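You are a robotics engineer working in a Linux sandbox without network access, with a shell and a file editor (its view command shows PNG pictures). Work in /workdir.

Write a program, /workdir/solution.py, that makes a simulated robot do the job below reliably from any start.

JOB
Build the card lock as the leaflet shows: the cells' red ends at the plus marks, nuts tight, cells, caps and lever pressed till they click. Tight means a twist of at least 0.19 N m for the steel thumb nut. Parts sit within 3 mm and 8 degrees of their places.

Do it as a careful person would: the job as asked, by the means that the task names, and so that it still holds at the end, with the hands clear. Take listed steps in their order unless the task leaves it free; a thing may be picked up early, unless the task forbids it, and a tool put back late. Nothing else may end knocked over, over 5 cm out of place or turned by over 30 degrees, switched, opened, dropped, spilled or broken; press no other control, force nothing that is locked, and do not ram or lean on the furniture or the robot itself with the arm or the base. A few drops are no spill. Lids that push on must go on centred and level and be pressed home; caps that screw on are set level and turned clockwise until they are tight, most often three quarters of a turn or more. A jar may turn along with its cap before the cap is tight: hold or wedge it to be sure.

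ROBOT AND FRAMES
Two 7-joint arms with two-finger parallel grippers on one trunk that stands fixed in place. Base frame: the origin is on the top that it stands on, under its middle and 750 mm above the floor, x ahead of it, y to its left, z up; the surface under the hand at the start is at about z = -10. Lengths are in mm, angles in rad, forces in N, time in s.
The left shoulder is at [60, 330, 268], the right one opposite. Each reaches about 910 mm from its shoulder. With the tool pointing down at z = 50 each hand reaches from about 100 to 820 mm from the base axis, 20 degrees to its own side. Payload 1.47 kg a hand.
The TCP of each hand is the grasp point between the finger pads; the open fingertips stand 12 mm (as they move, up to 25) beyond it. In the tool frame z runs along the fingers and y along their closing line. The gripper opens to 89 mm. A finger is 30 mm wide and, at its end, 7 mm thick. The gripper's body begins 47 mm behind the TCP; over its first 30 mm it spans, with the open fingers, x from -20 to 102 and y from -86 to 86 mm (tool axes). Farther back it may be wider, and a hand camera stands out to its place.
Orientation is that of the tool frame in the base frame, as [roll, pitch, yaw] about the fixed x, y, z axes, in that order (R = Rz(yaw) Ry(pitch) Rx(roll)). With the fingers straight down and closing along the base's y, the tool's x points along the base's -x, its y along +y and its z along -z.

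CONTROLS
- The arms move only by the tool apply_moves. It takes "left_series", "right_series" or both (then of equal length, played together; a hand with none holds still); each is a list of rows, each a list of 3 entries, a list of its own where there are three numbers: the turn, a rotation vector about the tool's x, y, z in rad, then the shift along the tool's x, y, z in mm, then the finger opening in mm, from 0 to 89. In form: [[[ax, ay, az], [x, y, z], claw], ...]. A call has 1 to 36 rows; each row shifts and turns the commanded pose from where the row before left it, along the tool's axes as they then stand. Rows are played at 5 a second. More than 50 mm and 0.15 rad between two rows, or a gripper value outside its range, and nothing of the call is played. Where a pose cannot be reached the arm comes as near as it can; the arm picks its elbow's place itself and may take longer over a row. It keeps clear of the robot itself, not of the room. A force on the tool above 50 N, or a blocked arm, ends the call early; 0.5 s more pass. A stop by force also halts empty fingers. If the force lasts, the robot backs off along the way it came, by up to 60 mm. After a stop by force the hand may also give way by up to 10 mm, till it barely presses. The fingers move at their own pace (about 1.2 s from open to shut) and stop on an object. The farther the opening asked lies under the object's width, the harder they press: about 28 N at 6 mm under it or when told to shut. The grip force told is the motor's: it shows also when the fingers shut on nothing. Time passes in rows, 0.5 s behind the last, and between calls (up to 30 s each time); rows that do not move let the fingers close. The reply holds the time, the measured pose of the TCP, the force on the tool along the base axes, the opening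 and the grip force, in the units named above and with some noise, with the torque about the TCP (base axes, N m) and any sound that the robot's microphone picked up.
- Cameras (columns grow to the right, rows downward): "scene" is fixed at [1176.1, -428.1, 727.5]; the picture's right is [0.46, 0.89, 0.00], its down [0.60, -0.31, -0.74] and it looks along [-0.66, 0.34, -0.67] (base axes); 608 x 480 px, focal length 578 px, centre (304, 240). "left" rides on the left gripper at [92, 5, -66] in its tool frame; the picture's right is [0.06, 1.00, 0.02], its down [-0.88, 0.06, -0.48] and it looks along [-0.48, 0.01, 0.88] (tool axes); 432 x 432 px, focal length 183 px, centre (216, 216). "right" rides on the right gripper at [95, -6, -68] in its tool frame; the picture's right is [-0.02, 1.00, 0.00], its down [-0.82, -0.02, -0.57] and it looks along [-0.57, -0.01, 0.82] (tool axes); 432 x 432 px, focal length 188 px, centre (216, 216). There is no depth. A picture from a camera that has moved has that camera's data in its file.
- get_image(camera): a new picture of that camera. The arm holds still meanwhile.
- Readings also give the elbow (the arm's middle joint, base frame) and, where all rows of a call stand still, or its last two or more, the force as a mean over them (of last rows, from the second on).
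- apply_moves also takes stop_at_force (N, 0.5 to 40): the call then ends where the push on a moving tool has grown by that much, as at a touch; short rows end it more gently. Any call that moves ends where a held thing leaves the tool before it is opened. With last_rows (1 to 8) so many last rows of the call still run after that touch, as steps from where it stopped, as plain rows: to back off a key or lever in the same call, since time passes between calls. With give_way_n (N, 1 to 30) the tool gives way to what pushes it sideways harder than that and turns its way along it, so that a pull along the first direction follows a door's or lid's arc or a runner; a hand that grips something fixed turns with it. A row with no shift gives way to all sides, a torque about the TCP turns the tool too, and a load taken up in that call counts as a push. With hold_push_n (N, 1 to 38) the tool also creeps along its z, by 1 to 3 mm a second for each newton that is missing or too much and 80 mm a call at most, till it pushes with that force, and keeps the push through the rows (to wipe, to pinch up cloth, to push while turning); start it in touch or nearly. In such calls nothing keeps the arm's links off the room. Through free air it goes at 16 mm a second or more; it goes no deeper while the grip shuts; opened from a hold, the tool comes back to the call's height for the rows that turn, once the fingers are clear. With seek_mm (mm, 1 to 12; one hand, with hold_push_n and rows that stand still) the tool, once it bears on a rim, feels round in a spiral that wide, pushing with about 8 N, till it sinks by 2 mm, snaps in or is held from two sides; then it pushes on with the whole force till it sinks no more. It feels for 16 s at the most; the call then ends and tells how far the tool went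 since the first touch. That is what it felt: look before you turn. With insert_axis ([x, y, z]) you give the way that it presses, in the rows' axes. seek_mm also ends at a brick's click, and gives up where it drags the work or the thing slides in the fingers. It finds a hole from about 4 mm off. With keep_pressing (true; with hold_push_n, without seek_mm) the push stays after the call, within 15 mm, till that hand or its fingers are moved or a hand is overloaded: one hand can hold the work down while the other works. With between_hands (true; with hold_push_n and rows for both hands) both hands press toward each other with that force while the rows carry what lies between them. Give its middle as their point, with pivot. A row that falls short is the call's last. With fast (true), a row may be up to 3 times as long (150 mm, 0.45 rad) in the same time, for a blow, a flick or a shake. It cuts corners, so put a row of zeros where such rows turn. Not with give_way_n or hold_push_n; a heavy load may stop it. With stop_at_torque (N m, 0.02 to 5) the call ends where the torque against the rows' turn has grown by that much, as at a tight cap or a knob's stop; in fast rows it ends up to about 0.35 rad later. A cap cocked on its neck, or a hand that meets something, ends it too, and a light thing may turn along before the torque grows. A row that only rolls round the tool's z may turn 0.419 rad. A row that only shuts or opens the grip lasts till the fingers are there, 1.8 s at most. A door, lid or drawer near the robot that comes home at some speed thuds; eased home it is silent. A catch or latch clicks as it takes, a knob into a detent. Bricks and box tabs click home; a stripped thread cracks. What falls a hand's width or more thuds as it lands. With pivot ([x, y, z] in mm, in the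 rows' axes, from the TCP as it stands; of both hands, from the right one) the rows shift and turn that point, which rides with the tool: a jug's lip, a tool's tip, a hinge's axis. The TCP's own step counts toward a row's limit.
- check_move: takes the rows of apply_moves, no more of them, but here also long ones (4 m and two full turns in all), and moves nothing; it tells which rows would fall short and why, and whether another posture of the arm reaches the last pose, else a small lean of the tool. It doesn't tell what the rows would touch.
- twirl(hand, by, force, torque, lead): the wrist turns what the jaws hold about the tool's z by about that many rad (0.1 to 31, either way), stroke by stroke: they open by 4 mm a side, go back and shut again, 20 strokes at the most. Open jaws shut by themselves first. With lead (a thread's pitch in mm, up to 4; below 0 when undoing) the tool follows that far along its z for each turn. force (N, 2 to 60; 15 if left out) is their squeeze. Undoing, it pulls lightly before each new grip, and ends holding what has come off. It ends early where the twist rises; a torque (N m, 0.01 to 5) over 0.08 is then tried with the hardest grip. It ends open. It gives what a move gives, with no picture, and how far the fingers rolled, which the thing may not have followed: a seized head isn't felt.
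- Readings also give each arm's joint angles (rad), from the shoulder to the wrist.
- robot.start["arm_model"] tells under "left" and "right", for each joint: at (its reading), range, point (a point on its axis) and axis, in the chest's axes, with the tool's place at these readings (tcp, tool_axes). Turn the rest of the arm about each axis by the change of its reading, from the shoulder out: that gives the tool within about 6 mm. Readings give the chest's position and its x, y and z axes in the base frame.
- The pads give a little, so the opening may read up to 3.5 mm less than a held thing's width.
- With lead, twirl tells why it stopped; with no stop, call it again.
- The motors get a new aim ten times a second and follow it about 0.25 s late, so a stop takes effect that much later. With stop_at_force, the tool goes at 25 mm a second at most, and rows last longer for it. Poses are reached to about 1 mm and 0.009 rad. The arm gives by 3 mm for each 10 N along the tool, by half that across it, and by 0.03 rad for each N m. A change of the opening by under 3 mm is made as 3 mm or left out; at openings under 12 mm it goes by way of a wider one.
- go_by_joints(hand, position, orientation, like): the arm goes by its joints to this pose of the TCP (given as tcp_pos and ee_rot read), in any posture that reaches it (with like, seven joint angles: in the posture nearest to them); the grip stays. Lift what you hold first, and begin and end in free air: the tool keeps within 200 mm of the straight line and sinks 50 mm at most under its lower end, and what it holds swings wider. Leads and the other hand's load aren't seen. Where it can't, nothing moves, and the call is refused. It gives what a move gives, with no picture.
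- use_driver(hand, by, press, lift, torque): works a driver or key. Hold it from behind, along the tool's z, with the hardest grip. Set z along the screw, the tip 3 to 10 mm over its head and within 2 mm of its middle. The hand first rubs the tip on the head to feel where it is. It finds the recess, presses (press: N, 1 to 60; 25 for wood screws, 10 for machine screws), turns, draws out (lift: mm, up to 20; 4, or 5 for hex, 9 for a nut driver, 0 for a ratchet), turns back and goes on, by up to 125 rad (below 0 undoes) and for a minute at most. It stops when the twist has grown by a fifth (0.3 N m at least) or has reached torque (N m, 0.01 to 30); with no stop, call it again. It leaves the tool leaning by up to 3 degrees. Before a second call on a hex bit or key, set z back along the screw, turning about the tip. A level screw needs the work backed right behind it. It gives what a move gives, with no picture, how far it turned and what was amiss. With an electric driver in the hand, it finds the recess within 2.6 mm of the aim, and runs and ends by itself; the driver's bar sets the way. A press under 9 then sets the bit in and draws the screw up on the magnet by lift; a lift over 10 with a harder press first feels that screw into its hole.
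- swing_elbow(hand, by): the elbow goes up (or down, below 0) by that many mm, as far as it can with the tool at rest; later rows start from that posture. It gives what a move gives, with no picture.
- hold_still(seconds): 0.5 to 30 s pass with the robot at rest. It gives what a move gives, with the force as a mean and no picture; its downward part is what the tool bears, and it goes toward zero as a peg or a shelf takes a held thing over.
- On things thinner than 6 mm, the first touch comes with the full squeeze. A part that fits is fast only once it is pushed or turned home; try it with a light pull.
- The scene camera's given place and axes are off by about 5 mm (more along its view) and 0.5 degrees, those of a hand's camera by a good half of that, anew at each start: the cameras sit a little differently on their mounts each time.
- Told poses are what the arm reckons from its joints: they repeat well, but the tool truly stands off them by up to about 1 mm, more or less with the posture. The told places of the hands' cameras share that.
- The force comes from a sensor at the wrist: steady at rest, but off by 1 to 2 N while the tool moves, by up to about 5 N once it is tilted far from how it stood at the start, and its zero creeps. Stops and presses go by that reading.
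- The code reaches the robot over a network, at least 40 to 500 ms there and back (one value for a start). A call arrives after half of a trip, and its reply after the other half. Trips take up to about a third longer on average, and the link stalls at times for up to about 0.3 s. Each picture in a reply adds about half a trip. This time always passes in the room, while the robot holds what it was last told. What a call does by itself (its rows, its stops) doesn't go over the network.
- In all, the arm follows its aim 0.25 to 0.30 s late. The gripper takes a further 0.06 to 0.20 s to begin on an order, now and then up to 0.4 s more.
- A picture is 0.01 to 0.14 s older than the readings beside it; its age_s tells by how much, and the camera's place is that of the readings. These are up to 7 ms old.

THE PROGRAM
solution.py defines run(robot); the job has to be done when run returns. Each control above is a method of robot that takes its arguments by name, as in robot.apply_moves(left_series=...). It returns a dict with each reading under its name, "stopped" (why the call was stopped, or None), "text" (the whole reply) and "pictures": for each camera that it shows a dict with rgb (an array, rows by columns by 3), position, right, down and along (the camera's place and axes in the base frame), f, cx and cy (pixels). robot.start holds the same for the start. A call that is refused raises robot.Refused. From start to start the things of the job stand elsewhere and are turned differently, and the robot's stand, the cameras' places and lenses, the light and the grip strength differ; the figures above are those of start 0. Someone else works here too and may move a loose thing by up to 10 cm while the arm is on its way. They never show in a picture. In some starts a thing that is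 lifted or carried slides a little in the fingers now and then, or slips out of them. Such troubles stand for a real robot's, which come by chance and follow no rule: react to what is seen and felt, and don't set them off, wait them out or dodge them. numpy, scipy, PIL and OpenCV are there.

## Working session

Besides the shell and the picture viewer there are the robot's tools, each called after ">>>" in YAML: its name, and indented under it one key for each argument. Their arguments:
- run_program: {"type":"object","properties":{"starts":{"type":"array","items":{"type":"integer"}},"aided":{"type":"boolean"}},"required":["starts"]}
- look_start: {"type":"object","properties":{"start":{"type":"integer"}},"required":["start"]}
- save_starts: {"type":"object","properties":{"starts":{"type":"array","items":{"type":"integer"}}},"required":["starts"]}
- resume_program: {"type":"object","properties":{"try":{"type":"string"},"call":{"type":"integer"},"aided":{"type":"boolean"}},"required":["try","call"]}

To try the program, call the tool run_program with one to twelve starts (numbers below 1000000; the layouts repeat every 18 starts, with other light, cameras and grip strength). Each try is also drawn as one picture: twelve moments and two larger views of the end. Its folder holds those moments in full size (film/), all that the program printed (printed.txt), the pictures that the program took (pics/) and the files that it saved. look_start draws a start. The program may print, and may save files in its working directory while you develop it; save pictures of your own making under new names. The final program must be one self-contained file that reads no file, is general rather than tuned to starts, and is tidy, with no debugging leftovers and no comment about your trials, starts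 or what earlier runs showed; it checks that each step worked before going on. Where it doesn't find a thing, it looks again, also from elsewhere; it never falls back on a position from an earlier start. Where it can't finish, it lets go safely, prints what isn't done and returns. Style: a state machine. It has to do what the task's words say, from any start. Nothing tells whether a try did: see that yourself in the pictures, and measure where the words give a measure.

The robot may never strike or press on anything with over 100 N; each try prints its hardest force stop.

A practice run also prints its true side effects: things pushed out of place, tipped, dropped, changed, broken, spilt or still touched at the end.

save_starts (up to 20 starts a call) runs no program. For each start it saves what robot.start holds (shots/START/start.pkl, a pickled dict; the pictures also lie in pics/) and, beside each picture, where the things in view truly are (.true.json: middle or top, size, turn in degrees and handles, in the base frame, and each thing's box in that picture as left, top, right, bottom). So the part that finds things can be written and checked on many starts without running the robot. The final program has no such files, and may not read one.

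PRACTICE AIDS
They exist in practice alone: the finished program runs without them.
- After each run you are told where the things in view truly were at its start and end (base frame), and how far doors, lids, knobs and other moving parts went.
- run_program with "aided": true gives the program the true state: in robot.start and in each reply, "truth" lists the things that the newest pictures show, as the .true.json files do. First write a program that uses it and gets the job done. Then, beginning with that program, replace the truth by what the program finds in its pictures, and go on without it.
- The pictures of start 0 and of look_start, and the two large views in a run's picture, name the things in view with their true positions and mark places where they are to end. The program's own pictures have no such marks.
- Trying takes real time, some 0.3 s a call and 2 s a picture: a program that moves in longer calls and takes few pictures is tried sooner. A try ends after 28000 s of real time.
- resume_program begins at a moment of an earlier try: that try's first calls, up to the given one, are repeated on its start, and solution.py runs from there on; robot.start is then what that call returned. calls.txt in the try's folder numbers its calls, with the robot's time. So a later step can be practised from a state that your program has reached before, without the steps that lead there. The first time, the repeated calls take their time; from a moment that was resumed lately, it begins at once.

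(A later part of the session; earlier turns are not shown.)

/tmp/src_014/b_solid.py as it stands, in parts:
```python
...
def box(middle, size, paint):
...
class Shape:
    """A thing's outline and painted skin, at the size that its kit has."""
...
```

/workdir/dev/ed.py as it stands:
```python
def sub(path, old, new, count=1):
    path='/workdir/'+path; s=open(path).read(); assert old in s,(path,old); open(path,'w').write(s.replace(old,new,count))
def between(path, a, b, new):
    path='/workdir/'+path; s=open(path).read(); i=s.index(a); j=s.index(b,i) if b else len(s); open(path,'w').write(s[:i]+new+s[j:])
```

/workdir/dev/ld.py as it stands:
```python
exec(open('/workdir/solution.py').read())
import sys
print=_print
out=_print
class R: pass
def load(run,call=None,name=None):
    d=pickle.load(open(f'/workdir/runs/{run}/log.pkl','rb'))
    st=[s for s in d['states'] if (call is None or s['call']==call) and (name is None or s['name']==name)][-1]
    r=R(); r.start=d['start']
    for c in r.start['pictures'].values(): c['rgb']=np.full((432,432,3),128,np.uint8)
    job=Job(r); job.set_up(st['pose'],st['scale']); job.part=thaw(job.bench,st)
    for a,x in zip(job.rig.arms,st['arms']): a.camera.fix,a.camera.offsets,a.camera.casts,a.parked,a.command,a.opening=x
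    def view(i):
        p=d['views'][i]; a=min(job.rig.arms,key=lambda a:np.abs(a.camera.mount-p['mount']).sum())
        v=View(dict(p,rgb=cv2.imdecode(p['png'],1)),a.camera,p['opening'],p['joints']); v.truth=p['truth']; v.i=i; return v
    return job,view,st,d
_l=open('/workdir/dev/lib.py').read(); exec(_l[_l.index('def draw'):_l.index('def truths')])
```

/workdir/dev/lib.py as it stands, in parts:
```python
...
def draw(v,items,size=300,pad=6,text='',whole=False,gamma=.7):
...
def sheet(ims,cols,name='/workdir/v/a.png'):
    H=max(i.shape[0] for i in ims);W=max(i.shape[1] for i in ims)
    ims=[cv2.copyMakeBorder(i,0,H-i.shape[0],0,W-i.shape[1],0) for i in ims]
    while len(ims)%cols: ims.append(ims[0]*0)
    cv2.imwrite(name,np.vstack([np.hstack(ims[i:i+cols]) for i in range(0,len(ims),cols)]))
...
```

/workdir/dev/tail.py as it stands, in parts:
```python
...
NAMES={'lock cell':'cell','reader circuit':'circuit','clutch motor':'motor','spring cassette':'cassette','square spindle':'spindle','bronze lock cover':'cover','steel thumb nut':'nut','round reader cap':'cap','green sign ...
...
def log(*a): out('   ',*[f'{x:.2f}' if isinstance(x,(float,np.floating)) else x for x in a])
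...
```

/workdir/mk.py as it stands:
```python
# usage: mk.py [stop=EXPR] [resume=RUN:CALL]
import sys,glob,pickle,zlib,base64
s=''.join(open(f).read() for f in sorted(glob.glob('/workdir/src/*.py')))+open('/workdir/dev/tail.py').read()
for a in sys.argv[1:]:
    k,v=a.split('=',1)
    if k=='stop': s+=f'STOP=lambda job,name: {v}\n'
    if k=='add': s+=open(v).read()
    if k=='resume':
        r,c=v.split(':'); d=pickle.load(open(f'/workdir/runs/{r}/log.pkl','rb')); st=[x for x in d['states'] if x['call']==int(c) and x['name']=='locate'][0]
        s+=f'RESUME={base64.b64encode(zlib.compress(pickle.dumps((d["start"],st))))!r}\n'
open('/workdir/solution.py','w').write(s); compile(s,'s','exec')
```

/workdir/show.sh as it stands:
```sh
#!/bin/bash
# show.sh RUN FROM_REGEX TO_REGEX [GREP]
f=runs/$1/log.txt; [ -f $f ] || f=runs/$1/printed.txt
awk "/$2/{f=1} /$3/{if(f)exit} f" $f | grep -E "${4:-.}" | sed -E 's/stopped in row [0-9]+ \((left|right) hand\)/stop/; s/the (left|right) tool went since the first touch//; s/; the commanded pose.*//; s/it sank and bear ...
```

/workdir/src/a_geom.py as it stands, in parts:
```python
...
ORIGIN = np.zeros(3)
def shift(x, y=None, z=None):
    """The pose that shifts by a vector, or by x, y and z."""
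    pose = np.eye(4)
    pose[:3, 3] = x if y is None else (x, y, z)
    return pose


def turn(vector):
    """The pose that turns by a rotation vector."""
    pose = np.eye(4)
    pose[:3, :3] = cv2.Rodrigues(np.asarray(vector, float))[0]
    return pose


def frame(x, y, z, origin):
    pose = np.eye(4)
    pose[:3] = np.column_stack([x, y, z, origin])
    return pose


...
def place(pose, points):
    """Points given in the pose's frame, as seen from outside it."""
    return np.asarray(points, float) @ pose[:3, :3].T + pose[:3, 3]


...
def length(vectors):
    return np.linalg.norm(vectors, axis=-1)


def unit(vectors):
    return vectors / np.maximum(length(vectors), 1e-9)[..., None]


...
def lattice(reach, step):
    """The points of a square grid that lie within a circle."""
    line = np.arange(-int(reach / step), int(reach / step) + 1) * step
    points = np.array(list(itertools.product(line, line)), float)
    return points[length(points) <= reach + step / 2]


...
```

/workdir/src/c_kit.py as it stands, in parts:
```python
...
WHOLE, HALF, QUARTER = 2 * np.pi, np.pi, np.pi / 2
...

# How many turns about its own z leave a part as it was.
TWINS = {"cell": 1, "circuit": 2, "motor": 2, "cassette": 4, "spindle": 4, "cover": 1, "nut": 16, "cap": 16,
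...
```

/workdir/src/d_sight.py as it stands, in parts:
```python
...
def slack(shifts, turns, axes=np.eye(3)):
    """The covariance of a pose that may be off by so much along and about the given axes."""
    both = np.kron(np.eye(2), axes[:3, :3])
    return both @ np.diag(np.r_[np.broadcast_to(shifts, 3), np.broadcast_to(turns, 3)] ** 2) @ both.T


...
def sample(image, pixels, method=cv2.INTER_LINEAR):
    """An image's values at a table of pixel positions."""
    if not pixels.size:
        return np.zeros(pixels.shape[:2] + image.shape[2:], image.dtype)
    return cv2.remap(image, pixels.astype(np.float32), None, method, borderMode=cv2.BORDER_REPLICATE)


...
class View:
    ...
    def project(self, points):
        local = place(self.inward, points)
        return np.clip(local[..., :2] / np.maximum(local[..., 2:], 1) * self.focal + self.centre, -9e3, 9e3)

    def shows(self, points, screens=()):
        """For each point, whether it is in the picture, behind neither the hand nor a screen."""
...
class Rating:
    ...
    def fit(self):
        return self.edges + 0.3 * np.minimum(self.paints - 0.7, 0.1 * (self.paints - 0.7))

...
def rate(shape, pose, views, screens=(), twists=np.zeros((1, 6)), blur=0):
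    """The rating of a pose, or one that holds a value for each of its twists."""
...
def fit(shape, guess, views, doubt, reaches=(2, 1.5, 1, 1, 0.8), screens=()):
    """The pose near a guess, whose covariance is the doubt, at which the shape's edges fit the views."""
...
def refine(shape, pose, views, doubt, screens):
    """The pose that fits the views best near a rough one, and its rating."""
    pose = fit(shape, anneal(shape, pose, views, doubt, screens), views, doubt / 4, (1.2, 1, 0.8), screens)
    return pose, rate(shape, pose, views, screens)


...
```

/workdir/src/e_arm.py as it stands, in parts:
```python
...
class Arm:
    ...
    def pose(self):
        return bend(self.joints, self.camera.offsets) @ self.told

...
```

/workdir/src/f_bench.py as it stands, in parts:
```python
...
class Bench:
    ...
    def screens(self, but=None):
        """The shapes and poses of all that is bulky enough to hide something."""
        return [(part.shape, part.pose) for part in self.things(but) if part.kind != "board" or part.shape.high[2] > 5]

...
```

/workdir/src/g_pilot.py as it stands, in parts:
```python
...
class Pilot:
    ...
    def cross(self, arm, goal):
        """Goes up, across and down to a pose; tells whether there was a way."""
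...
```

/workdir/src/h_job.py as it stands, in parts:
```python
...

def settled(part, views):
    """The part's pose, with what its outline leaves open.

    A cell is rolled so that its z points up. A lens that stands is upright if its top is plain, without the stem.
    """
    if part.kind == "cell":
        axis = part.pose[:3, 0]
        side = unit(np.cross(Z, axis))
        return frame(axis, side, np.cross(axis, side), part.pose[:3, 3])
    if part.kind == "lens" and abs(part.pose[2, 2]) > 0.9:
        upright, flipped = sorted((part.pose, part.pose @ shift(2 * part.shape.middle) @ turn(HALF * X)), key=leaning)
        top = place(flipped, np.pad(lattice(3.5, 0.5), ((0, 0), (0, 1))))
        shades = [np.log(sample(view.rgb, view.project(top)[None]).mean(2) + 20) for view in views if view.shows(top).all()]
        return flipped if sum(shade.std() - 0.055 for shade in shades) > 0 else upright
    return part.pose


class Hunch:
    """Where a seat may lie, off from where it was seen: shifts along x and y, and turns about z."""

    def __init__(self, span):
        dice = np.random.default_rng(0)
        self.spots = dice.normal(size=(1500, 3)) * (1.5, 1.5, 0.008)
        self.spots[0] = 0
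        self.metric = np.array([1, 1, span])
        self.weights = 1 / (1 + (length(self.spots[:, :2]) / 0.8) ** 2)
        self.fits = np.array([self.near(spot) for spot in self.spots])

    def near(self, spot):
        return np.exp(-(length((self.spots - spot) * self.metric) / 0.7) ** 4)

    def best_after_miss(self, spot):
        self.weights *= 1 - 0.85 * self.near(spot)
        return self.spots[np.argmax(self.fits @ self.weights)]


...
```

>>> run_program:
  starts: [36,37,38,39,40,41,42,43]
  aided: true

```text
start 36: the program ran to its end; ended at 1820 s after 977 calls; force stops 0; side effects: none; picture: runs/032_start36/film.png
truly, at the start (base frame, mm): spring cassette middle [290.0, -158.0, 10.0], turned 70.0 degrees; square spindle middle [859.0, 107.0, 28.0], turned -176.0 degrees; clutch motor middle [502.0, 132.0, 13.0], turned 29.0 degrees; reader circuit middle [829.0, 37.0, 10.0], turned 35.0 degrees; bronze lock cover middle [618.0, -135.0, 17.0], turned 155.0 degrees; lock cell middle [268.0, 76.0, 9.0], turned 11.0 degrees; lock cell middle [337.0, 106.0, 9.0], turned 180.0 degrees; lock cell middle [274.0, 43.0, 9.0], turned -177.0 degrees; lock cell middle [357.0, 47.0, 9.0], turned -177.0 degrees; steel thumb nut middle [306.0, -28.0, 10.0], turned -69.0 degrees; steel thumb nut middle [363.0, -18.0, 10.0], turned -21.0 degrees; round reader cap middle [632.0, 140.0, 9.0], turned 72.0 degrees; green signal lens middle [384.0, -151.0, 9.0], turned -6.0 degrees; door lever middle [862.0, -80.0, 13.0], turned -55.0 degrees; card lock leaflet middle [581.0, 300.0, 120.0], turned 3.0 degrees; lock chassis middle [568.0, 45.0, 40.0], turned 3.0 degrees
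truly, at the end (base frame, mm): bronze lock cover middle [569.0, 45.0, 46.0], turned 3.0 degrees; steel thumb nut middle [441.0, 39.0, 68.0], turned -6.0 degrees; steel thumb nut middle [697.0, 52.0, 68.0], turned -138.0 degrees; round reader cap middle [589.0, 46.0, 65.0], turned 31.0 degrees; green signal lens middle [549.0, 44.0, 65.0], turned -2.0 degrees; door lever middle [670.0, 3.0, 84.0], turned 4.0 degrees
[977] The lock is built.
[977] END left 0 t 1819.9 MB 469

start 37: the program ran to its end; ended at 2537 s after 1124 calls; force stops 0; side effects: none; picture: runs/032_start37/film.png
truly, at the start (base frame, mm): spring cassette middle [330.0, -177.0, 19.0], turned -117.0 degrees; square spindle middle [487.0, -261.0, 37.0], turned -93.0 degrees; clutch motor middle [516.0, -65.0, 22.0], turned 135.0 degrees; reader circuit middle [434.0, -283.0, 19.0], turned 44.0 degrees; bronze lock cover middle [221.0, 34.0, 26.0], turned 103.0 degrees; lock cell middle [456.0, 340.0, 18.0], turned 106.0 degrees; lock cell middle [478.0, 246.0, 18.0], turned -94.0 degrees; lock cell middle [416.0, 338.0, 18.0], turned 90.0 degrees; lock cell middle [417.0, 254.0, 18.0], turned 90.0 degrees; steel thumb nut middle [342.0, 381.0, 18.0], turned -88.0 degrees; steel thumb nut middle [367.0, 227.0, 18.0], turned -68.0 degrees; round reader cap middle [179.0, 308.0, 9.0], turned 121.0 degrees; green signal lens middle [256.0, 356.0, 18.0], turned 152.0 degrees; door lever middle [194.0, -189.0, 20.0], turned 177.0 degrees; lock chassis middle [405.0, 40.0, 49.0], turned -90.0 degrees; card lock leaflet middle [661.0, 21.0, 127.0], turned -90.0 degrees
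truly, at the end (base frame, mm): bronze lock cover middle [406.0, 41.0, 56.0], turned -90.0 degrees; steel thumb nut middle [406.0, -90.0, 78.0], turned 67.0 degrees; steel thumb nut middle [405.0, 170.0, 78.0], turned -175.0 degrees; round reader cap middle [406.0, 21.0, 75.0], turned -104.0 degrees; green signal lens middle [406.0, 60.0, 75.0], turned 13.0 degrees; door lever middle [359.0, -60.0, 93.0], turned -89.0 degrees
[1124] The lock is built.
[1124] END left 0 t 2537.0 MB 535

start 38: the program ran to its end; ended at 2186 s after 1050 calls; force stops 0; side effects: none; picture: runs/032_start38/film.png
truly, at the start (base frame, mm): spring cassette middle [483.0, -30.0, 19.0], turned -82.0 degrees; square spindle middle [456.0, -380.0, 37.0], turned -83.0 degrees; clutch motor middle [492.0, -227.0, 22.0], turned 48.0 degrees; reader circuit middle [500.0, -334.0, 19.0], turned 55.0 degrees; bronze lock cover middle [287.0, -112.0, 26.0], turned 87.0 degrees; lock cell middle [432.0, 194.0, 18.0], turned 82.0 degrees; lock cell middle [445.0, 97.0, 18.0], turned -79.0 degrees; lock cell middle [380.0, 176.0, 18.0], turned 94.0 degrees; lock cell middle [378.0, 105.0, 18.0], turned 75.0 degrees; steel thumb nut middle [301.0, 180.0, 19.0], turned 150.0 degrees; steel thumb nut middle [323.0, 129.0, 19.0], turned -171.0 degrees; round reader cap middle [203.0, 223.0, 18.0], turned 157.0 degrees; green signal lens middle [152.0, 70.0, 6.0], turned 135.0 degrees; door lever middle [187.0, -342.0, 17.0], turned -116.0 degrees; lock chassis middle [401.0, -106.0, 49.0], turned -87.0 degrees; card lock board middle [357.0, -109.0, 19.0], turned -87.0 degrees
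truly, at the end (base frame, mm): bronze lock cover middle [402.0, -107.0, 55.0], turned -87.0 degrees; steel thumb nut middle [409.0, -234.0, 77.0], turned -36.0 degrees; steel thumb nut middle [394.0, 22.0, 77.0], turned 81.0 degrees; round reader cap middle [403.0, -126.0, 74.0], turned 162.0 degrees; green signal lens middle [401.0, -87.0, 74.0], turned -1.0 degrees; door lever middle [360.0, -207.0, 92.0], turned -87.0 degrees
[900] Setback: the right hand did not arrive: stopped in row 5 (right hand): the held thing left the tool; the commanded pose is now the measured one.
[1050] The lock is built.
[1050] END left 0 t 2185.5 MB 445

start 39: the program ran to its end; ended at 4306 s after 2410 calls; force stops 0; side effects: none; picture: runs/032_start39/film.png
truly, at the start (base frame, mm): spring cassette middle [347.0, -194.0, 17.0], turned -82.0 degrees; square spindle middle [500.0, -287.0, 35.0], turned 109.0 degrees; clutch motor middle [515.0, 113.0, 20.0], turned 158.0 degrees; reader circuit middle [558.0, -369.0, 6.0], turned -110.0 degrees; bronze lock cover middle [167.0, -45.0, 13.0], turned -89.0 degrees; lock cell middle [485.0, 252.0, 16.0], turned 91.0 degrees; lock cell middle [446.0, 178.0, 16.0], turned -88.0 degrees; lock cell middle [408.0, 263.0, 16.0], turned -89.0 degrees; lock cell middle [412.0, 182.0, 16.0], turned 93.0 degrees; steel thumb nut middle [320.0, 336.0, 6.0], turned 91.0 degrees; steel thumb nut middle [334.0, 148.0, 17.0], turned -152.0 degrees; round reader cap middle [163.0, 277.0, 5.0], turned -157.0 degrees; green signal lens middle [184.0, 187.0, 5.0], turned 66.0 degrees; door lever middle [237.0, -268.0, 19.0], turned 175.0 degrees; lock chassis middle [410.0, -24.0, 47.0], turned -87.0 degrees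; card lock board middle [367.0, -26.0, 17.0], turned -87.0 degrees
truly, at the end (base frame, mm): spring cassette middle [416.0, -118.0, 49.0], turned -179.0 degrees; square spindle middle [416.0, -118.0, 66.0], turned -179.0 degrees; bronze lock cover middle [415.0, -22.0, 53.0], turned -89.0 degrees; steel thumb nut middle [417.0, -148.0, 74.0], turned 165.0 degrees; steel thumb nut middle [412.0, 103.0, 74.0], turned 93.0 degrees; round reader cap middle [416.0, -43.0, 74.0], turned 102.0 degrees; green signal lens middle [184.0, 187.0, 5.0], turned 66.0 degrees; door lever middle [236.0, -269.0, 19.0], turned 175.0 degrees
[863] Setback: the right hand did not arrive: stopped in row 8 (right hand): the held thing left the tool; the commanded pose is now the measured one.
[976] Setback: the cap does not go into its seat.
[1167] Setback: the cap does not go into its seat.
[1371] Setback: the cap does not go into its seat.
[1559] Setback: the cap does not go into its seat.
[1768] Setback: the cap does not go into its seat.
[1984] Setback: the cap does not go into its seat.
[2178] Setback: the cap does not go into its seat.
[2404] Setback: the cap does not go into its seat.
[2410] Not done: cap, lens, lever.
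[2410] END left 3 t 4306.3 MB 523

start 40: the program ran to its end; ended at 1922 s after 1013 calls; force stops 0; side effects: none; picture: runs/032_start40/film.png
truly, at the start (base frame, mm): spring cassette middle [431.0, -81.0, 16.0], turned 93.0 degrees; square spindle middle [415.0, -212.0, 33.0], turned -101.0 degrees; clutch motor middle [448.0, 61.0, 19.0], turned -32.0 degrees; reader circuit middle [338.0, -270.0, 12.0], turned -22.0 degrees; bronze lock cover middle [221.0, 32.0, 23.0], turned 93.0 degrees; lock cell middle [439.0, 346.0, 15.0], turned 88.0 degrees; lock cell middle [418.0, 266.0, 15.0], turned -108.0 degrees; lock cell middle [367.0, 343.0, 15.0], turned 92.0 degrees; lock cell middle [381.0, 268.0, 15.0], turned 88.0 degrees; steel thumb nut middle [340.0, 405.0, 7.0], turned 81.0 degrees; steel thumb nut middle [322.0, 271.0, 16.0], turned 89.0 degrees; round reader cap middle [198.0, 370.0, 15.0], turned 127.0 degrees; green signal lens middle [113.0, 207.0, 4.0], turned -166.0 degrees; door lever middle [140.0, -218.0, 14.0], turned -136.0 degrees; lock chassis middle [363.0, 69.0, 45.0], turned -92.0 degrees; card lock leaflet middle [611.0, 50.0, 127.0], turned -93.0 degrees
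truly, at the end (base frame, mm): bronze lock cover middle [364.0, 70.0, 51.0], turned -92.0 degrees; steel thumb nut middle [360.0, -52.0, 72.0], turned -18.0 degrees; steel thumb nut middle [367.0, 192.0, 72.0], turned 39.0 degrees; round reader cap middle [363.0, 52.0, 68.0], turned 175.0 degrees; green signal lens middle [364.0, 89.0, 68.0], turned -53.0 degrees; door lever middle [316.0, -22.0, 86.0], turned -91.0 degrees
[1013] The lock is built.
[1013] END left 0 t 1922.4 MB 474

start 41: the program ran to its end; ended at 1902 s after 1016 calls; force stops 0; side effects: none; picture: runs/032_start41/film.png
truly, at the start (base frame, mm): spring cassette middle [282.0, 307.0, 17.0], turned 89.0 degrees; square spindle middle [407.0, -229.0, 33.0], turned 92.0 degrees; clutch motor middle [458.0, -28.0, 19.0], turned -110.0 degrees; reader circuit middle [331.0, -294.0, 12.0], turned 95.0 degrees; bronze lock cover middle [124.0, 83.0, 12.0], turned -102.0 degrees; lock cell middle [457.0, 336.0, 16.0], turned 80.0 degrees; lock cell middle [453.0, 254.0, 16.0], turned -95.0 degrees; lock cell middle [400.0, 334.0, 16.0], turned 81.0 degrees; lock cell middle [396.0, 247.0, 16.0], turned 89.0 degrees; steel thumb nut middle [345.0, 324.0, 16.0], turned 107.0 degrees; steel thumb nut middle [349.0, 261.0, 16.0], turned 2.0 degrees; round reader cap middle [459.0, 60.0, 16.0], turned 77.0 degrees; green signal lens middle [167.0, 287.0, 5.0], turned 112.0 degrees; door lever middle [256.0, -208.0, 19.0], turned -175.0 degrees; card lock leaflet middle [617.0, -15.0, 127.0], turned -95.0 degrees; lock chassis middle [379.0, 47.0, 45.0], turned -91.0 degrees
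truly, at the end (base frame, mm): bronze lock cover middle [380.0, 48.0, 51.0], turned -91.0 degrees; steel thumb nut middle [377.0, -75.0, 72.0], turned -86.0 degrees; steel thumb nut middle [381.0, 169.0, 72.0], turned -17.0 degrees; round reader cap middle [379.0, 29.0, 69.0], turned 32.0 degrees; green signal lens middle [380.0, 66.0, 69.0], turned -162.0 degrees; door lever middle [333.0, -45.0, 86.0], turned -91.0 degrees
[1016] The lock is built.
[1016] END left 0 t 1901.9 MB 459

start 42: the program ran to its end; ended at 1903 s after 1081 calls; force stops 0; side effects: none; picture: runs/032_start42/film.png
truly, at the start (base frame, mm): spring cassette middle [281.0, 323.0, 10.0], turned 74.0 degrees; square spindle middle [406.0, -284.0, 28.0], turned -121.0 degrees; clutch motor middle [468.0, -72.0, 13.0], turned 99.0 degrees; reader circuit middle [283.0, -334.0, 10.0], turned -33.0 degrees; bronze lock cover middle [255.0, 14.0, 17.0], turned -110.0 degrees; lock cell middle [469.0, 289.0, 9.0], turned 70.0 degrees; lock cell middle [457.0, 190.0, 9.0], turned -90.0 degrees; lock cell middle [428.0, 281.0, 9.0], turned 84.0 degrees; lock cell middle [395.0, 191.0, 9.0], turned -102.0 degrees; steel thumb nut middle [387.0, 328.0, 10.0], turned -16.0 degrees; steel thumb nut middle [330.0, 242.0, 10.0], turned -125.0 degrees; round reader cap middle [472.0, -184.0, 9.0], turned 102.0 degrees; green signal lens middle [147.0, -46.0, -2.0], turned -79.0 degrees; door lever middle [245.0, -258.0, 13.0], turned -33.0 degrees; lock chassis middle [382.0, -9.0, 40.0], turned -96.0 degrees; card lock leaflet middle [633.0, 18.0, 116.0], turned -96.0 degrees
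truly, at the end (base frame, mm): bronze lock cover middle [383.0, -9.0, 46.0], turned -96.0 degrees; steel thumb nut middle [369.0, -136.0, 68.0], turned -21.0 degrees; steel thumb nut middle [397.0, 118.0, 68.0], turned -73.0 degrees; round reader cap middle [381.0, -28.0, 65.0], turned -128.0 degrees; green signal lens middle [386.0, 11.0, 65.0], turned -172.0 degrees; door lever middle [326.0, -101.0, 84.0], turned -96.0 degrees
[458] Setback: the right hand did not arrive: stopped in row 8 (right hand): the held thing left the tool; the commanded pose is now the measured one.
[1081] The lock is built.
[1081] END left 0 t 1903.4 MB 457

start 43: the program ran to its end; ended at 2272 s after 1109 calls; force stops 0; side effects: none; picture: runs/032_start43/film.png
truly, at the start (base frame, mm): spring cassette middle [522.0, -185.0, 13.0], turned 166.0 degrees; square spindle middle [474.0, -327.0, 31.0], turned -95.0 degrees; clutch motor middle [340.0, -177.0, 16.0], turned -7.0 degrees; reader circuit middle [343.0, -306.0, 13.0], turned 135.0 degrees; bronze lock cover middle [193.0, -21.0, 15.0], turned 92.0 degrees; lock cell middle [469.0, 255.0, 12.0], turned 79.0 degrees; lock cell middle [479.0, 139.0, 12.0], turned -67.0 degrees; lock cell middle [434.0, 267.0, 12.0], turned 89.0 degrees; lock cell middle [432.0, 177.0, 12.0], turned 100.0 degrees; steel thumb nut middle [352.0, 183.0, 13.0], turned 138.0 degrees; steel thumb nut middle [392.0, 145.0, 13.0], turned 122.0 degrees; round reader cap middle [272.0, 245.0, 12.0], turned -92.0 degrees; green signal lens middle [327.0, 146.0, 12.0], turned 38.0 degrees; door lever middle [213.0, -242.0, 14.0], turned 165.0 degrees; lock chassis middle [423.0, -45.0, 43.0], turned -89.0 degrees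; card lock board middle [379.0, -46.0, 13.0], turned -89.0 degrees
truly, at the end (base frame, mm): bronze lock cover middle [422.0, -46.0, 50.0], turned -89.0 degrees; steel thumb nut middle [424.0, -173.0, 72.0], turned -81.0 degrees; steel thumb nut middle [420.0, 83.0, 72.0], turned 32.0 degrees; round reader cap middle [422.0, -65.0, 68.0], turned 21.0 degrees; green signal lens middle [422.0, -26.0, 68.0], turned 65.0 degrees; door lever middle [376.0, -144.0, 87.0], turned -89.0 degrees
[1109] The lock is built.
[1109] END left 0 t 2271.8 MB 456
```

```bash
cd /workdir; ./show.sh 032_start39 'locate cell' 'recover cap' 'SEAT|TRUE-MOVE|push|touch' | grep -v "cell\|push\|touch"| cut -c1-160 | tail -22;  ./show.sh 032_start39 'recover cap' 'put_aside' | grep -v "SHORT" | cut -c1-130 | head -42
```

```text
 TRUE-MOVE 280 apply_moves chassis [410. -24. 47. 0.] -> [414. -22. 47. 0.]
 SEAT circuit [-0.08 -0.61 0.66] 0.92 <m0.56 e0.55 p0.81 s1.03> True
 SEAT motor [-0.19 0.32 0.59] 0.66 <m0.51 e0.55 p0.56 s1.00> True
 SEAT cassette [-0.03 -0.56 -0.3] 0.41 <m0.59 e0.62 p0.96 s0.84> True
 SEAT spindle [0.52 -0.19 0.39] 3.13 <m0.32 e0.38 p0.65 s0.71> True
 SEAT cover [-0.26 0.36 1.37] 0.12 <m0.60 e0.68 p0.88 s0.74> True
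 SEAT nut [-0.36 0.22 0.06] 0.49 <m0.39 e0.40 p0.86 s0.91> True
 SEAT nut [0.7 0.05 0.25] 1.12 <m0.42 e0.43 p0.83 s0.90> True
[863 t1856 cpu250 v140] recover cap
[865 t1858 cpu250 v140] locate cap
 close 5 cap [342.8 99.9 27.9] z [0.13 0.99 -0.01] <m-0.00 e0.10 p0.35 s0.58> err [1.8 -23.1 10.9] tilt 180 yaw -44.0
 close 45 cap [340.3 122.7 14.9] z [-0. 0.01 1.] <m0.40 e0.43 p0.71 s0.85> err [-0.7 -0.3 -2.1] tilt 180 yaw -44.0
[876 t1873 cpu255 v143] locate cap
 MISS 882 [1.2 -1. 1.62] [0.13 0.26 0.13]
 close 45 cap [340.6 122.7 14.8] z [0. 0.01 1.] <m0.40 e0.41 p0.66 s0.99> err [-0.4 -0.3 -2.2] tilt 180 yaw -44.0
[892 t1900 cpu258 v146] judge cap
[892 t1900 cpu258 v146] choose_grasp cap
 grasp 0 right 0.99 tilt 0.01/0.00 [0. 0. 6.25] 38 18 8
[901 t1917 cpu258 v146] pick cap
 pregrasp [0.09 0.25 -0.02] <m0.42 e0.44 p0.81 s0.88>
 left 0.52 width 0.04 27.1 [0.3 0.7 0.2]
 hold v147 [0.37 0.38] [-0.4 0. -0.2] [0.2 0.4 -0.] [-1. 0.1 0.3] [0.7 0.9 0.7] err [-0.9 -0.1 2.3]
[907 t1927 cpu258 v148] carry cap
 hold v148 [0.31 0.3] [0.1 -0.2 -0.1] [-0.1 -0.3 -0.] [-0.2 -0.2 0.] [-0.1 0.3 0.6] err [-0.2 -0.8 2.]
 track 0 [-0.86 0.15] -0.00 0.47
[911 t1931 cpu258 v149] insert cap
 hold v149 [0.32 0.32] [-0. 0.2 0.] [-0.1 0.1 0.] [-0.2 0. 0.1] [-0.3 1.3 0.5] err [-0.2 -0.7 2.4]
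 track 0 [-0.04 0.06] -0.01 0.46
 land [-0.14 6. -0.] -> [0.53 5.91 1.82] [-0.17 0.28 0.21] [0.1 0.3 2.6]
 land [0. 0. 0.] -> [0.4 0.09 2.22] [-0.21 0.17 -0.25] [0.2 0.5 2.3]
 land [-0.62 -0.19 0.11] -> [-0.88 -0.35 1.92] [-0.1 0.13 -0.25] [0.4 0.2 2.5]
 hold v150 [0.36 0.38] [-0.1 -0. -0.1] [0.1 0.1 -0.] [-0.4 0.2 0.1] [1.1 -0.7 -0.4] err [0.3 0. 2.1]
 land [0.13 -0.7 0.07] -> [0.46 -0.48 1.97] [-0.11 0.03 0.26] [0.1 0.5 2.7]
 land [-0.47 0.48 -0.11] -> [-0.14 0.83 1.87] [-0.11 0.03 -0.31] [-0.2 0.7 2.9]
 land [-0.54 -1.08 -0.01] -> [-0.03 -0.87 1.87] [-0.11 0.03 -0.31] [0.1 0.7 2.6]
 land [-1.18 0.16 0.43] -> [-0.95 0.29 1.67] [-0.16 0.05 0.21] [0.2 0.5 2.3]
 land [0.5 0.7 0.36] -> [1.04 0.47 1.87] [-0.22 0.07 0.21] [-0.1 0.7 2.8]
 land [0.88 -0.8 0.29] -> [0.96 -0.28 1.77] [-0.11 0.03 0.21] [0.2 0.7 2.7]
 hold v151 [0.35 0.36] [-0. 0.1 0.] [-0.1 0.1 0.] [-0.3 0.2 0.2] [0.4 0.2 0.2] err [0. -0. 2.3]
 land [-1. 1.13 0.26] -> [-0.28 1.66 1.87] [0.19 -0.05 0.2] [0.1 0.4 2.4]
 land [-1.17 -1.3 -0.] -> [-1.2 -1.51 1.77] [0.07 -0.01 0.2] [0. 0.3 2.6]
 land [-0.55 0.09 0.18] -> [-0.17 0.45 2.07] [0.19 -0.05 0.2] [0.2 0.4 2.7]
 land [0.61 1. -0.11] -> [0.58 1.43 1.97] [0.15 -0.16 0.32] [1.8 0.6 2.3]
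 land [-1.34 0.68 -0.13] -> [-0.99 1.24 1.97] [0.13 -0.03 -0.2] [-0.2 0.3 2.8]
 land [0.89 -1.59 -0.1] -> [0.99 -1.06 1.87] [0.15 -0.16 -0.2] [1.4 0.2 2.4]
 hold v152 [0.34 0.34] [-0. -0.1 0.] [-0. 0. 0.] [0. 0.1 -0.1] [-0.1 0.7 1.] err [0.1 -0.1 2.1]
 land [-1.77 -0.81 -0.09] -> [-1.45 -0.5 2.07] [0.09 -0.05 -0.2] [0.2 0.5 2.7]
 land [-0.53 -1.39 -0.08] -> [0.05 -0.7 1.87] [0.09 -0.05 -0.2] [0.3 0.9 2.6]
 land [-0.34 -2.26 0.06] -> [-0.08 -1.97 1.67] [-0.03 -0.01 0.32] [0.3 0.6 2.7]
 land [1.36 0.55 -0.3] -> [1.5 0.58 1.86] [-0.13 0.04 -0.19] [-0.2 0.5 2.5]
```

```bash
cd /workdir && export OMP_NUM_THREADS=1 && cat src/b_solid.py && cat > v/t.py <<'E'
exec(open('/workdir/dev/ld.py').read())
job,view,st,d=load('032_start39',892,'choose_grasp')
b=job.bench; p=job.part; sc=b.screens(but=p)
vs=[view(i) for i in (143,144,145)]
F=shift(2*Z)@p.pose@shift(2*p.shape.middle)@turn(HALF*X)
F,r=refine(p.shape,F,vs,slack(1,.01),sc); print(r,place(F,p.shape.middle),rate(p.shape,p.pose,vs,sc),b.pose[2,3])
sheet([draw(v,[(p.shape,T)][:k] or [(Shape([box(ORIGIN,(0.1,0.1,0.1),'steel')]),T)],260,pad=6 if k else 35) for T,k in((F,0),(F,1)) for v in vs],3)
E
python v/t.py; grep -h "close [-0-9]* cap" runs/0{26,28,31,32}_*/log.txt | awk '{printf "%s ", $2}'
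```

```text
# ---------------------------------------------------------------------------
# Shapes made of convex solids
# ---------------------------------------------------------------------------

EDGE_STEP = 1.5
SKIN_STEP = 3.0
RATED_POINTS = 600


@dataclass
class Solid:
    """A convex body. A flat one is a print or a hole on another's face."""
    planes: np.ndarray
    edges: np.ndarray
    tangents: np.ndarray
    skin: np.ndarray
    paint: str
    barrel: tuple = None
    flat: bool = False

    def moved(self, pose):
        normals = self.planes[:, :3] @ pose[:3, :3].T
        barrel = self.barrel and (place(pose, self.barrel[0]), pose[:3, :3] @ self.barrel[1], *self.barrel[2:])
        return Solid(np.c_[normals, self.planes[:, 3] + normals @ pose[:3, 3]], place(pose, self.edges),
                     self.tangents @ pose[:3, :3].T, place(pose, self.skin), self.paint, barrel, self.flat)


def box(middle, size, paint):
    middle, half = np.array(middle, float), np.array(size) / 2
    axes = np.eye(3)
    planes = [[*(sign * axes[i]), sign * middle[i] + half[i]] for i in range(3) for sign in (-1, 1)]
    sides = [(-h, h) if h else (0,) for h in half]
    edges, tangents, skin = [], [], []
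    for i, j, k in ((0, 1, 2), (1, 2, 0), (2, 0, 1)):
        if half[i] > 1:
            run = spaced(-half[i] + 0.7, half[i] - 0.7, max(EDGE_STEP, half[i] / 30))
            for a, b in itertools.product(sides[j], sides[k]):
                edges += list(middle + a * axes[j] + b * axes[k] + np.outer(run, axes[i]))
                tangents += [axes[i]] * len(run)
        grid = [spaced(-half[n], half[n], max(SKIN_STEP, half[n] / 25)) for n in (j, k)]
        skin += [middle + a * axes[i] + b * axes[j] + c * axes[k]
                 for a, b, c in itertools.product(sides[i], *grid)]
    return Solid(np.array(planes), np.array(edges), np.array(tangents), np.array(skin), paint,
                 flat=half.min() == 0)


def rod(foot, axis, height, radius, paint, top_radius=None):
    """A cylinder or blunt cone; a disc where it has no height."""
    foot = np.array(foot, float)
    top_radius = radius if top_radius is None else top_radius
    slope = (radius - top_radius) / height if height else 0.0
    u, v = across(axis)

    def spokes(count):
        return np.outer(np.cos(fan(count)), u) + np.outer(np.sin(fan(count)), v)

    def ring(level, r, step):
        return foot + level * axis + r * spokes(max(8, round(2 * np.pi * r / step)))

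    normals = unit(spokes(16) + slope * axis)
    planes = np.vstack([np.c_[normals, (normals * (foot + 0.99 * radius * spokes(16))).sum(1)],
                        [*-axis, -axis @ foot], [*axis, axis @ foot + height]])
    ends = {0.0: radius, float(height): top_radius}.items()
    edges = np.vstack([ring(level, r, EDGE_STEP) for level, r in ends])
    skin = [ring(level, r, SKIN_STEP) for level, rim in ends for r in spaced(0, rim, SKIN_STEP)]
    if height:
        skin += [ring(level, radius - slope * level, SKIN_STEP) for level in spaced(0, height, SKIN_STEP)]
    return Solid(planes, edges, unit(np.cross(axis, edges - foot)), np.vstack(skin), paint,
                 (foot, axis, height, radius, slope) if height > 2 else None, flat=not height)


def disc(middle, radius, paint, axis=Z):
    return rod(middle, axis, 0, radius, paint)


class Shape:
    """A thing's outline and painted skin, at the size that its kit has."""

    def __init__(self, solids, scale=1.0):
        bodies = [s for s in solids if not s.flat]
        self.scale = scale
        self.planes = (np.vstack([s.planes for s in bodies]) * [1, 1, 1, scale]).astype(np.float32)
        self.firsts = np.cumsum([0] + [len(s.planes) for s in bodies[:-1]])
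        self.barrels = [s.barrel for s in bodies if s.barrel]
        self.edges = np.vstack([s.edges for s in solids]) * scale
        self.tangents = np.vstack([s.tangents for s in solids])
        skin, paints = [], []
        for n, solid in enumerate(solids):
            bare = np.ones(len(solid.skin), bool)
            for other in solids[n + 1:] + ([] if solid.flat else solids[:n]):
                bare &= (solid.skin @ other.planes[:, :3].T - other.planes[:, 3]).max(1) > 0.4
            skin.append(solid.skin[bare])
            paints += [solid.paint] * bare.sum()
        skin, paints = np.vstack(skin) * scale, np.array(paints)
        self.hull = np.vstack([skin, self.edges[::2]])
        self.paints = [paint for paint in dict.fromkeys(paints) if paint]
        patches = [thinned(skin[paints == paint], 160) for paint in self.paints]
        self.skin = np.vstack(patches)
        self.patches = np.repeat(np.arange(len(patches)), [len(patch) for patch in patches])
        self.low, self.high = self.edges.min(0), self.edges.max(0)
        self.middle = (self.low + self.high) / 2
        self.radius = length(self.edges - self.middle).max()
        self.usual = len(self.outline(np.array([90.0, 70.0, 300.0]), RATED_POINTS)[0])

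    def gap(self, points):
        """About how far each point lies outside the shape; below 0 inside."""
        heights = self.planes[:, :3] @ points.T.astype(np.float32) - self.planes[:, 3:]
        return np.maximum.reduceat(heights, self.firsts).min(0)

    def meets(self, starts, ends, grown=0.0):
        """The share of each straight way at which it first meets the shape; 1 where it does not."""
        normals = self.planes[:, :3]
        room = self.planes[:, 3:] + np.float32(grown) - normals @ starts.T.astype(np.float32)
        rate = normals @ (ends - starts).T.astype(np.float32)
        cross = room / np.where(rate == 0, np.float32(1e-9), rate)
        enter = np.maximum(np.maximum.reduceat(np.where(rate < 0, cross, 0), self.firsts), 0)
        leave = np.minimum.reduceat(np.where(rate >= 0, cross, 1), self.firsts)
        return np.where(enter < np.minimum(leave, 1), enter, 1).min(0)

    def hides(self, points, eye, grown=-0.3):
        """For each point, whether the shape lies between it and the eye."""
        return self.meets(points, eye, grown) < 1

    def may_hide(self, points, eye):
        """Like hides, but quick and rough: it goes by the shape's bounding box."""
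        way = np.where(eye == points, 1e-9, eye - points)
        first, second = (self.low - 1 - points) / way, (self.high + 1 - points) / way
        return np.maximum(np.minimum(first, second).max(1), 0) < np.maximum(first, second).min(1)

    def outline(self, eye, most=9999):
        """The points and directions of the edges that show from an eye."""
        points, tangents = [self.edges], [self.tangents]
        for foot, axis, height, radius, slope in self.barrels:
            sideways = np.cross(axis, eye / self.scale - foot)
            cosine = radius / max(length(sideways), 1e-6)
            if cosine < 0.9:
                levels = spaced(0.5, height - 0.5, EDGE_STEP)[:, None]
                for sign in (-1, 1):
                    spoke = cosine * np.cross(unit(sideways), axis) + sign * np.sqrt(1 - cosine ** 2) * unit(sideways)
                    points.append((foot + levels * axis + (radius - slope * levels) * spoke) * self.scale)
                    tangents.append(np.tile(unit(axis - slope * spoke), (len(levels), 1)))
        points, tangents = thinned(np.vstack(points), most), thinned(np.vstack(tangents), most)
        shows = ~self.hides(points, eye)
        return points[shows], tangents[shows]

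<m0.36 e0.52 p0.54 s0.49> [340.62 122.77  15.92] <m0.39 e0.41 p0.65 s0.99> 9.344081174856106
50 66 64 66 63 65 63 67 68 64 68 70 13 65 65 62 65 59 68 66 66 64 66 74 71 66 72 68 68 71 59 62 68 64 5 45 45 50 55 58 53 55 50 57 68 57 68 66 Traceback (most recent call last):
  File "/workdir/v/t.py", line 7, in <module>
    sheet([draw(v,[(p.shape,T)][:k] or [(Shape([box(ORIGIN,(0.1,0.1,0.1),'steel')]),T)],260,pad=6 if k else 35) for T,k in((F,0),(F,1)) for v in vs],3)
                                         ~~~~~^^^^^^^^^^^^^^^^^^^^^^^^^^^^^^^^^^^^^
  File "<string>", line 214, in __init__
    return _nx.concatenate(arrs, 0, dtype=dtype, casting=casting)
           ~~~~~~~~~~~~~~~^^^^^^^^^^^^^^^^^^^^^^^^^^^^^^^^^^^^^^^
ValueError: all the input array dimensions except for the concatenation axis must match exactly, but along dimension 1, the array at index 0 has size 3 and the array at index 1 has size 0
```

View /workdir/v/a.png

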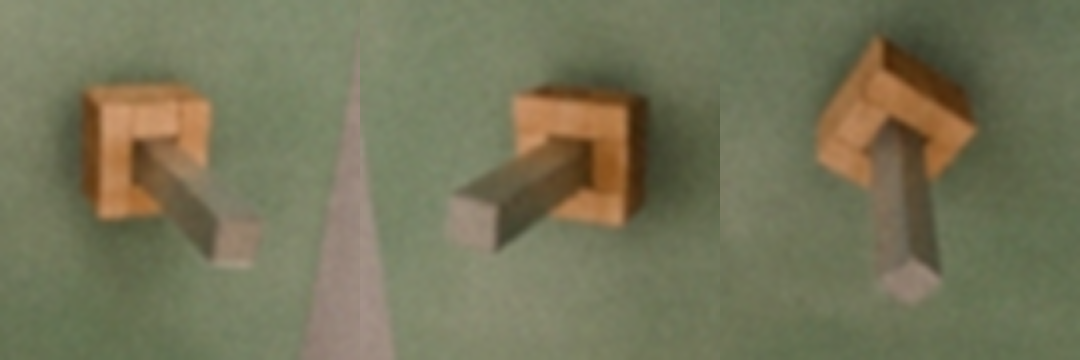

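```bash
cd /workdir && export OMP_NUM_THREADS=1 && cat >> dev/ld.py <<'E'
def crop(v,P,n=90,size=300):
    c=v.project(P); return (255*np.clip(cv2.resize(cv2.getRectSubPix(v.rgb,(n,n),tuple(map(float,c))),(size,size),interpolation=cv2.INTER_CUBIC)[...,::-1]/255.,0,1)**.6).astype(np.uint8)
E
cat > v/t.py <<'E'
exec(open('/workdir/dev/ld.py').read())
job,view,st,d=load('032_start39',892,'choose_grasp')
p=job.part; vs=[view(i) for i in (143,144,145)]; ims=[crop(v,p.middle,80,260) for v in vs]
s=[s for s in d['states'] if s['name']=='choose_grasp' and s['left']==3][0]; job,view,st,d=load('032_start39',s['call'],'choose_grasp')
sheet(ims+[crop(view(s['nview']-1),job.part.middle,80,260)],4)
E
python v/t.py
```

```text
(no output)
```

View /workdir/v/a.png

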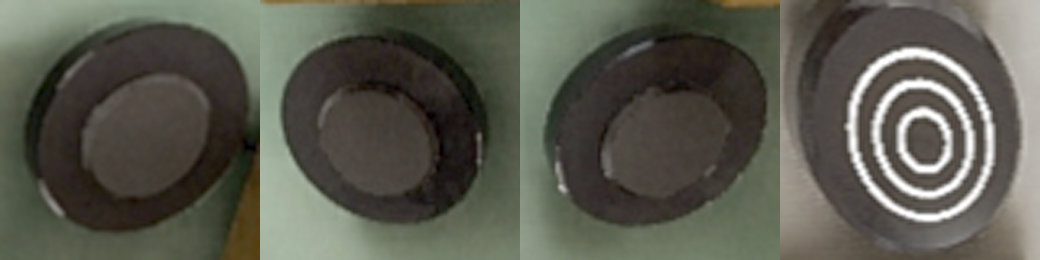

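```bash
cd /workdir && export OMP_NUM_THREADS=1 && cat src/a_geom.py | sed -n 1,118p && cat > v/t.py <<'E'
exec(open('/workdir/dev/ld.py').read())
import glob
tab=collections.defaultdict(list)
RG={'cap':(0,9),'cassette':(6.5,14.5),'lens':(0,3.5)}
for run in sorted(glob.glob('runs/02[689]_*')+glob.glob('runs/03[012]_*')):
    job,view,st,d=load(run[5:],None,'end')
    for s in d['states']:
        k=[p for p in s['parts'] if p[4]]
        if s['name']=='choose_grasp' and k[0][0] in RG:
            kind,T=k[0][:2]; vs=[view(i) for i in range(s['nview']-2,s['nview'])]
            if abs(T[2,2])<.9: continue
            sh=job.bench.shapes[kind]; g=lattice(RG[kind][1],.5); g=g[length(g)>=RG[kind][0]]
            top=place(T,np.c_[g,np.full(len(g),sh.high[2]*(T[2,2]>0))])
            tt=[t['tilt'] for t in vs[-1].truth if NAMES.get(t['name'])==kind]
            tab[kind,round(tt[0]/90) if tt else -1].append(np.mean([np.log(sample(v.rgb,v.project(top)[None]).mean(2)+20).std() for v in vs]))
for k in tab: print(k,(np.sort(tab[k])*100).round().astype(int))
E
python v/t.py
```

```text
"""Builds the card lock that the leaflet shows, with two arms and their hand cameras.

Lengths are in mm, angles in rad, forces in N. A pose is a 4 x 4 matrix.
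"""
import bisect
import collections
import contextlib
import functools
import itertools
from dataclasses import dataclass, field

import cv2
import numpy as np
from scipy import ndimage
from scipy.spatial.transform import Rotation

# ---------------------------------------------------------------------------
# Poses
# ---------------------------------------------------------------------------

X, Y, Z = np.eye(3)
ORIGIN = np.zeros(3)


def shift(x, y=None, z=None):
    """The pose that shifts by a vector, or by x, y and z."""
    pose = np.eye(4)
    pose[:3, 3] = x if y is None else (x, y, z)
    return pose


def turn(vector):
    """The pose that turns by a rotation vector."""
    pose = np.eye(4)
    pose[:3, :3] = cv2.Rodrigues(np.asarray(vector, float))[0]
    return pose


def frame(x, y, z, origin):
    pose = np.eye(4)
    pose[:3] = np.column_stack([x, y, z, origin])
    return pose


def inverse(pose):
    return frame(*pose[:3, :3], -pose[:3, :3].T @ pose[:3, 3])


def place(pose, points):
    """Points given in the pose's frame, as seen from outside it."""
    return np.asarray(points, float) @ pose[:3, :3].T + pose[:3, 3]


def rotvec(pose):
    return Rotation.from_matrix(pose[:3, :3]).as_rotvec()


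def leaning(pose):
    """How far the pose's z stands off the vertical."""
    return np.arccos(np.clip(pose[2, 2], -1, 1))


def swing(pose, vector, about=None):
    """The pose turned by an outer rotation vector about a point, by default its own origin."""
    about = pose[:3, 3] if about is None else about
    return shift(about) @ turn(vector) @ shift(-about) @ pose


def length(vectors):
    return np.linalg.norm(vectors, axis=-1)


def unit(vectors):
    return vectors / np.maximum(length(vectors), 1e-9)[..., None]


def arc(a, b):
    """The rotation vector that takes direction a to direction b the shortest way."""
    axis = np.cross(a, b)
    if length(axis) < 1e-9:
        return ORIGIN if a @ b > 0 else np.pi * across(a)[0]
    return unit(axis) * np.arctan2(length(axis), a @ b)


def across(axis):
    """Two unit vectors square to an axis and to each other."""
    first = unit(np.cross(axis, X if abs(axis[0]) < 0.8 else Y))
    return first, np.cross(axis, first)


def spaced(low, high, step):
    """The middles of equal pieces, each about a step long, between two values."""
    count = max(1, round((high - low) / step))
    return low + (np.arange(count) + 0.5) * (high - low) / count


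def fan(count, whole=2 * np.pi):
    return np.arange(count) * whole / count


def thinned(rows, most):
    """At most so many of the rows, evenly picked."""
    if len(rows) <= most:
        return rows
    return rows[np.sort((np.arange(most) * 0.618034 % 1 * len(rows)).astype(int))]


def lattice(reach, step):
    """The points of a square grid that lie within a circle."""
    line = np.arange(-int(reach / step), int(reach / step) + 1) * step
    points = np.array(list(itertools.product(line, line)), float)
    return points[length(points) <= reach + step / 2]


def ramp(values, zero, one):
    return np.clip((values - zero) / (one - zero), 0, 1)


('cassette', 0) [21 22 22 22 22 23 23 23 23 23 24 24 24 24 25 25 26 26 26 26 26 26 27 27 27 28 28 28 28 28 30 31 31 34 36]
('cap', 0) [39 42 42 49 50 50 50 50 51 51 52 52 55 55 56 56 58 60 60 60 60 60 61 61 61 62 63 63 63 66 66 67 68 75 75 78]
('lens', 0) [1 1 1 1 1 1 1 1 1 1 1 1 1 1 1 1 1 1 1 1 1 1 1 1 1 1 1 1 1 1 1 1 1 3 4 4]
('lens', 2) [ 8  9 10 10 10 10 10 11 11 11 11 12 12 12 13 13 13 13 13 13 13 14 14 14 15 15 16 16 18]
('lens', 1) [6]
('cap', 2) [2 2 3 3 3 3 3 7]
```

```bash
cd /workdir && export OMP_NUM_THREADS=1 && python - <<'E'
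exec(open('/workdir/dev/ed.py').read())
between('src/h_job.py','def settled(part, views):','class Hunch:','''def settled(part, views):
    """The part's pose, with what its outline leaves open: a cell's roll, or which of two faces is up."""
    pose, shape = part.pose, part.shape
    if part.kind == "cell":
        side = unit(np.cross(Z, pose[:3, 0]))
        return frame(pose[:3, 0], side, np.cross(pose[:3, 0], side), pose[:3, 3])
    if part.kind in PATTERNS and abs(pose[2, 2]) > 0.85:
        face, inner, outer, contrast = PATTERNS[part.kind]
        top = place(pose, [(*spot, shape.high[2] * (pose[2, 2] > 0)) for spot in lattice(outer, 0.5) if length(spot) >= inner])
        shades = [np.log(sample(view.rgb, view.project(top)[None]).mean(2) + 20) for view in views if view.shows(top).all()]
        if face * pose[2, 2] * sum(shade.std() - contrast for shade in shades) < 0:
            flipped = pose @ shift(2 * shape.middle) @ turn(HALF * X)
            return fit(shape, flipped, views, slack((0.5, 0.5, 1.5), 0.01))
    return pose


''')
sub('src/c_kit.py','''# How many turns about its own z''','''# Parts whose outline is much the same upside down: whether the top (1) or the bottom (-1) has a pattern,
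# between which radii it lies, and the contrast that tells it from the plain face.
PATTERNS = {"cassette": (1, 6.5, 14.5, 0.11), "cap": (1, 0, 9, 0.2), "lens": (-1, 0, 3.5, 0.06)}

# How many turns about its own z''')
E
cat dev/ed.py; sed -n 14,36p src/h_job.py; python mk.py resume=032_start39:865
```

```text
def sub(path, old, new, count=1):
    path='/workdir/'+path; s=open(path).read(); assert old in s,(path,old); open(path,'w').write(s.replace(old,new,count))
def between(path, a, b, new):
    path='/workdir/'+path; s=open(path).read(); i=s.index(a); j=s.index(b,i) if b else len(s); open(path,'w').write(s[:i]+new+s[j:])
SEAT, PERCH, STOPOVER = range(3)


def settled(part, views):
    """The part's pose, with what its outline leaves open: a cell's roll, or which of two faces is up."""
    pose, shape = part.pose, part.shape
    if part.kind == "cell":
        side = unit(np.cross(Z, pose[:3, 0]))
        return frame(pose[:3, 0], side, np.cross(pose[:3, 0], side), pose[:3, 3])
    if part.kind in PATTERNS and abs(pose[2, 2]) > 0.85:
        face, inner, outer, contrast = PATTERNS[part.kind]
        top = place(pose, [(*spot, shape.high[2] * (pose[2, 2] > 0)) for spot in lattice(outer, 0.5) if length(spot) >= inner])
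        shades = [np.log(sample(view.rgb, view.project(top)[None]).mean(2) + 20) for view in views if view.shows(top).all()]
        if face * pose[2, 2] * sum(shade.std() - contrast for shade in shades) < 0:
            flipped = pose @ shift(2 * shape.middle) @ turn(HALF * X)
            return fit(shape, flipped, views, slack((0.5, 0.5, 1.5), 0.01))
    return pose


class Hunch:
    """Where a seat may lie, off from where it was seen: shifts along x and y, and turns about z."""

    def __init__(self, span):
```

>>> resume_program:
  try: "032_start39"
  call: 865
  aided: true

```text
start 39: the program ran to its end; ended at 2764 s after 514 calls; force stops 0; side effects: none; picture: runs/033_start39/film.png
truly, at the start (base frame, mm): spring cassette middle [347.0, -194.0, 17.0], turned -82.0 degrees; square spindle middle [500.0, -287.0, 35.0], turned 109.0 degrees; clutch motor middle [515.0, 113.0, 20.0], turned 158.0 degrees; reader circuit middle [558.0, -369.0, 6.0], turned -110.0 degrees; bronze lock cover middle [167.0, -45.0, 13.0], turned -89.0 degrees; lock cell middle [485.0, 252.0, 16.0], turned 91.0 degrees; lock cell middle [446.0, 178.0, 16.0], turned -88.0 degrees; lock cell middle [408.0, 263.0, 16.0], turned -89.0 degrees; lock cell middle [412.0, 182.0, 16.0], turned 93.0 degrees; steel thumb nut middle [320.0, 336.0, 6.0], turned 91.0 degrees; steel thumb nut middle [334.0, 148.0, 17.0], turned -152.0 degrees; round reader cap middle [163.0, 277.0, 5.0], turned -157.0 degrees; green signal lens middle [184.0, 187.0, 5.0], turned 66.0 degrees; door lever middle [237.0, -268.0, 19.0], turned 175.0 degrees; lock chassis middle [410.0, -24.0, 47.0], turned -87.0 degrees; card lock board middle [367.0, -26.0, 17.0], turned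 -87.0 degrees
truly, at the end (base frame, mm): bronze lock cover middle [414.0, -22.0, 53.0], turned -89.0 degrees; steel thumb nut middle [417.0, -147.0, 74.0], turned 165.0 degrees; steel thumb nut middle [412.0, 103.0, 74.0], turned 92.0 degrees; round reader cap middle [415.0, -41.0, 71.0], turned -8.0 degrees; green signal lens middle [414.0, -3.0, 71.0], turned 30.0 degrees; door lever middle [371.0, -118.0, 89.0], turned -89.0 degrees
[1379] The lock is built.
[1379] END left 0 t 2764.1 MB 444
```

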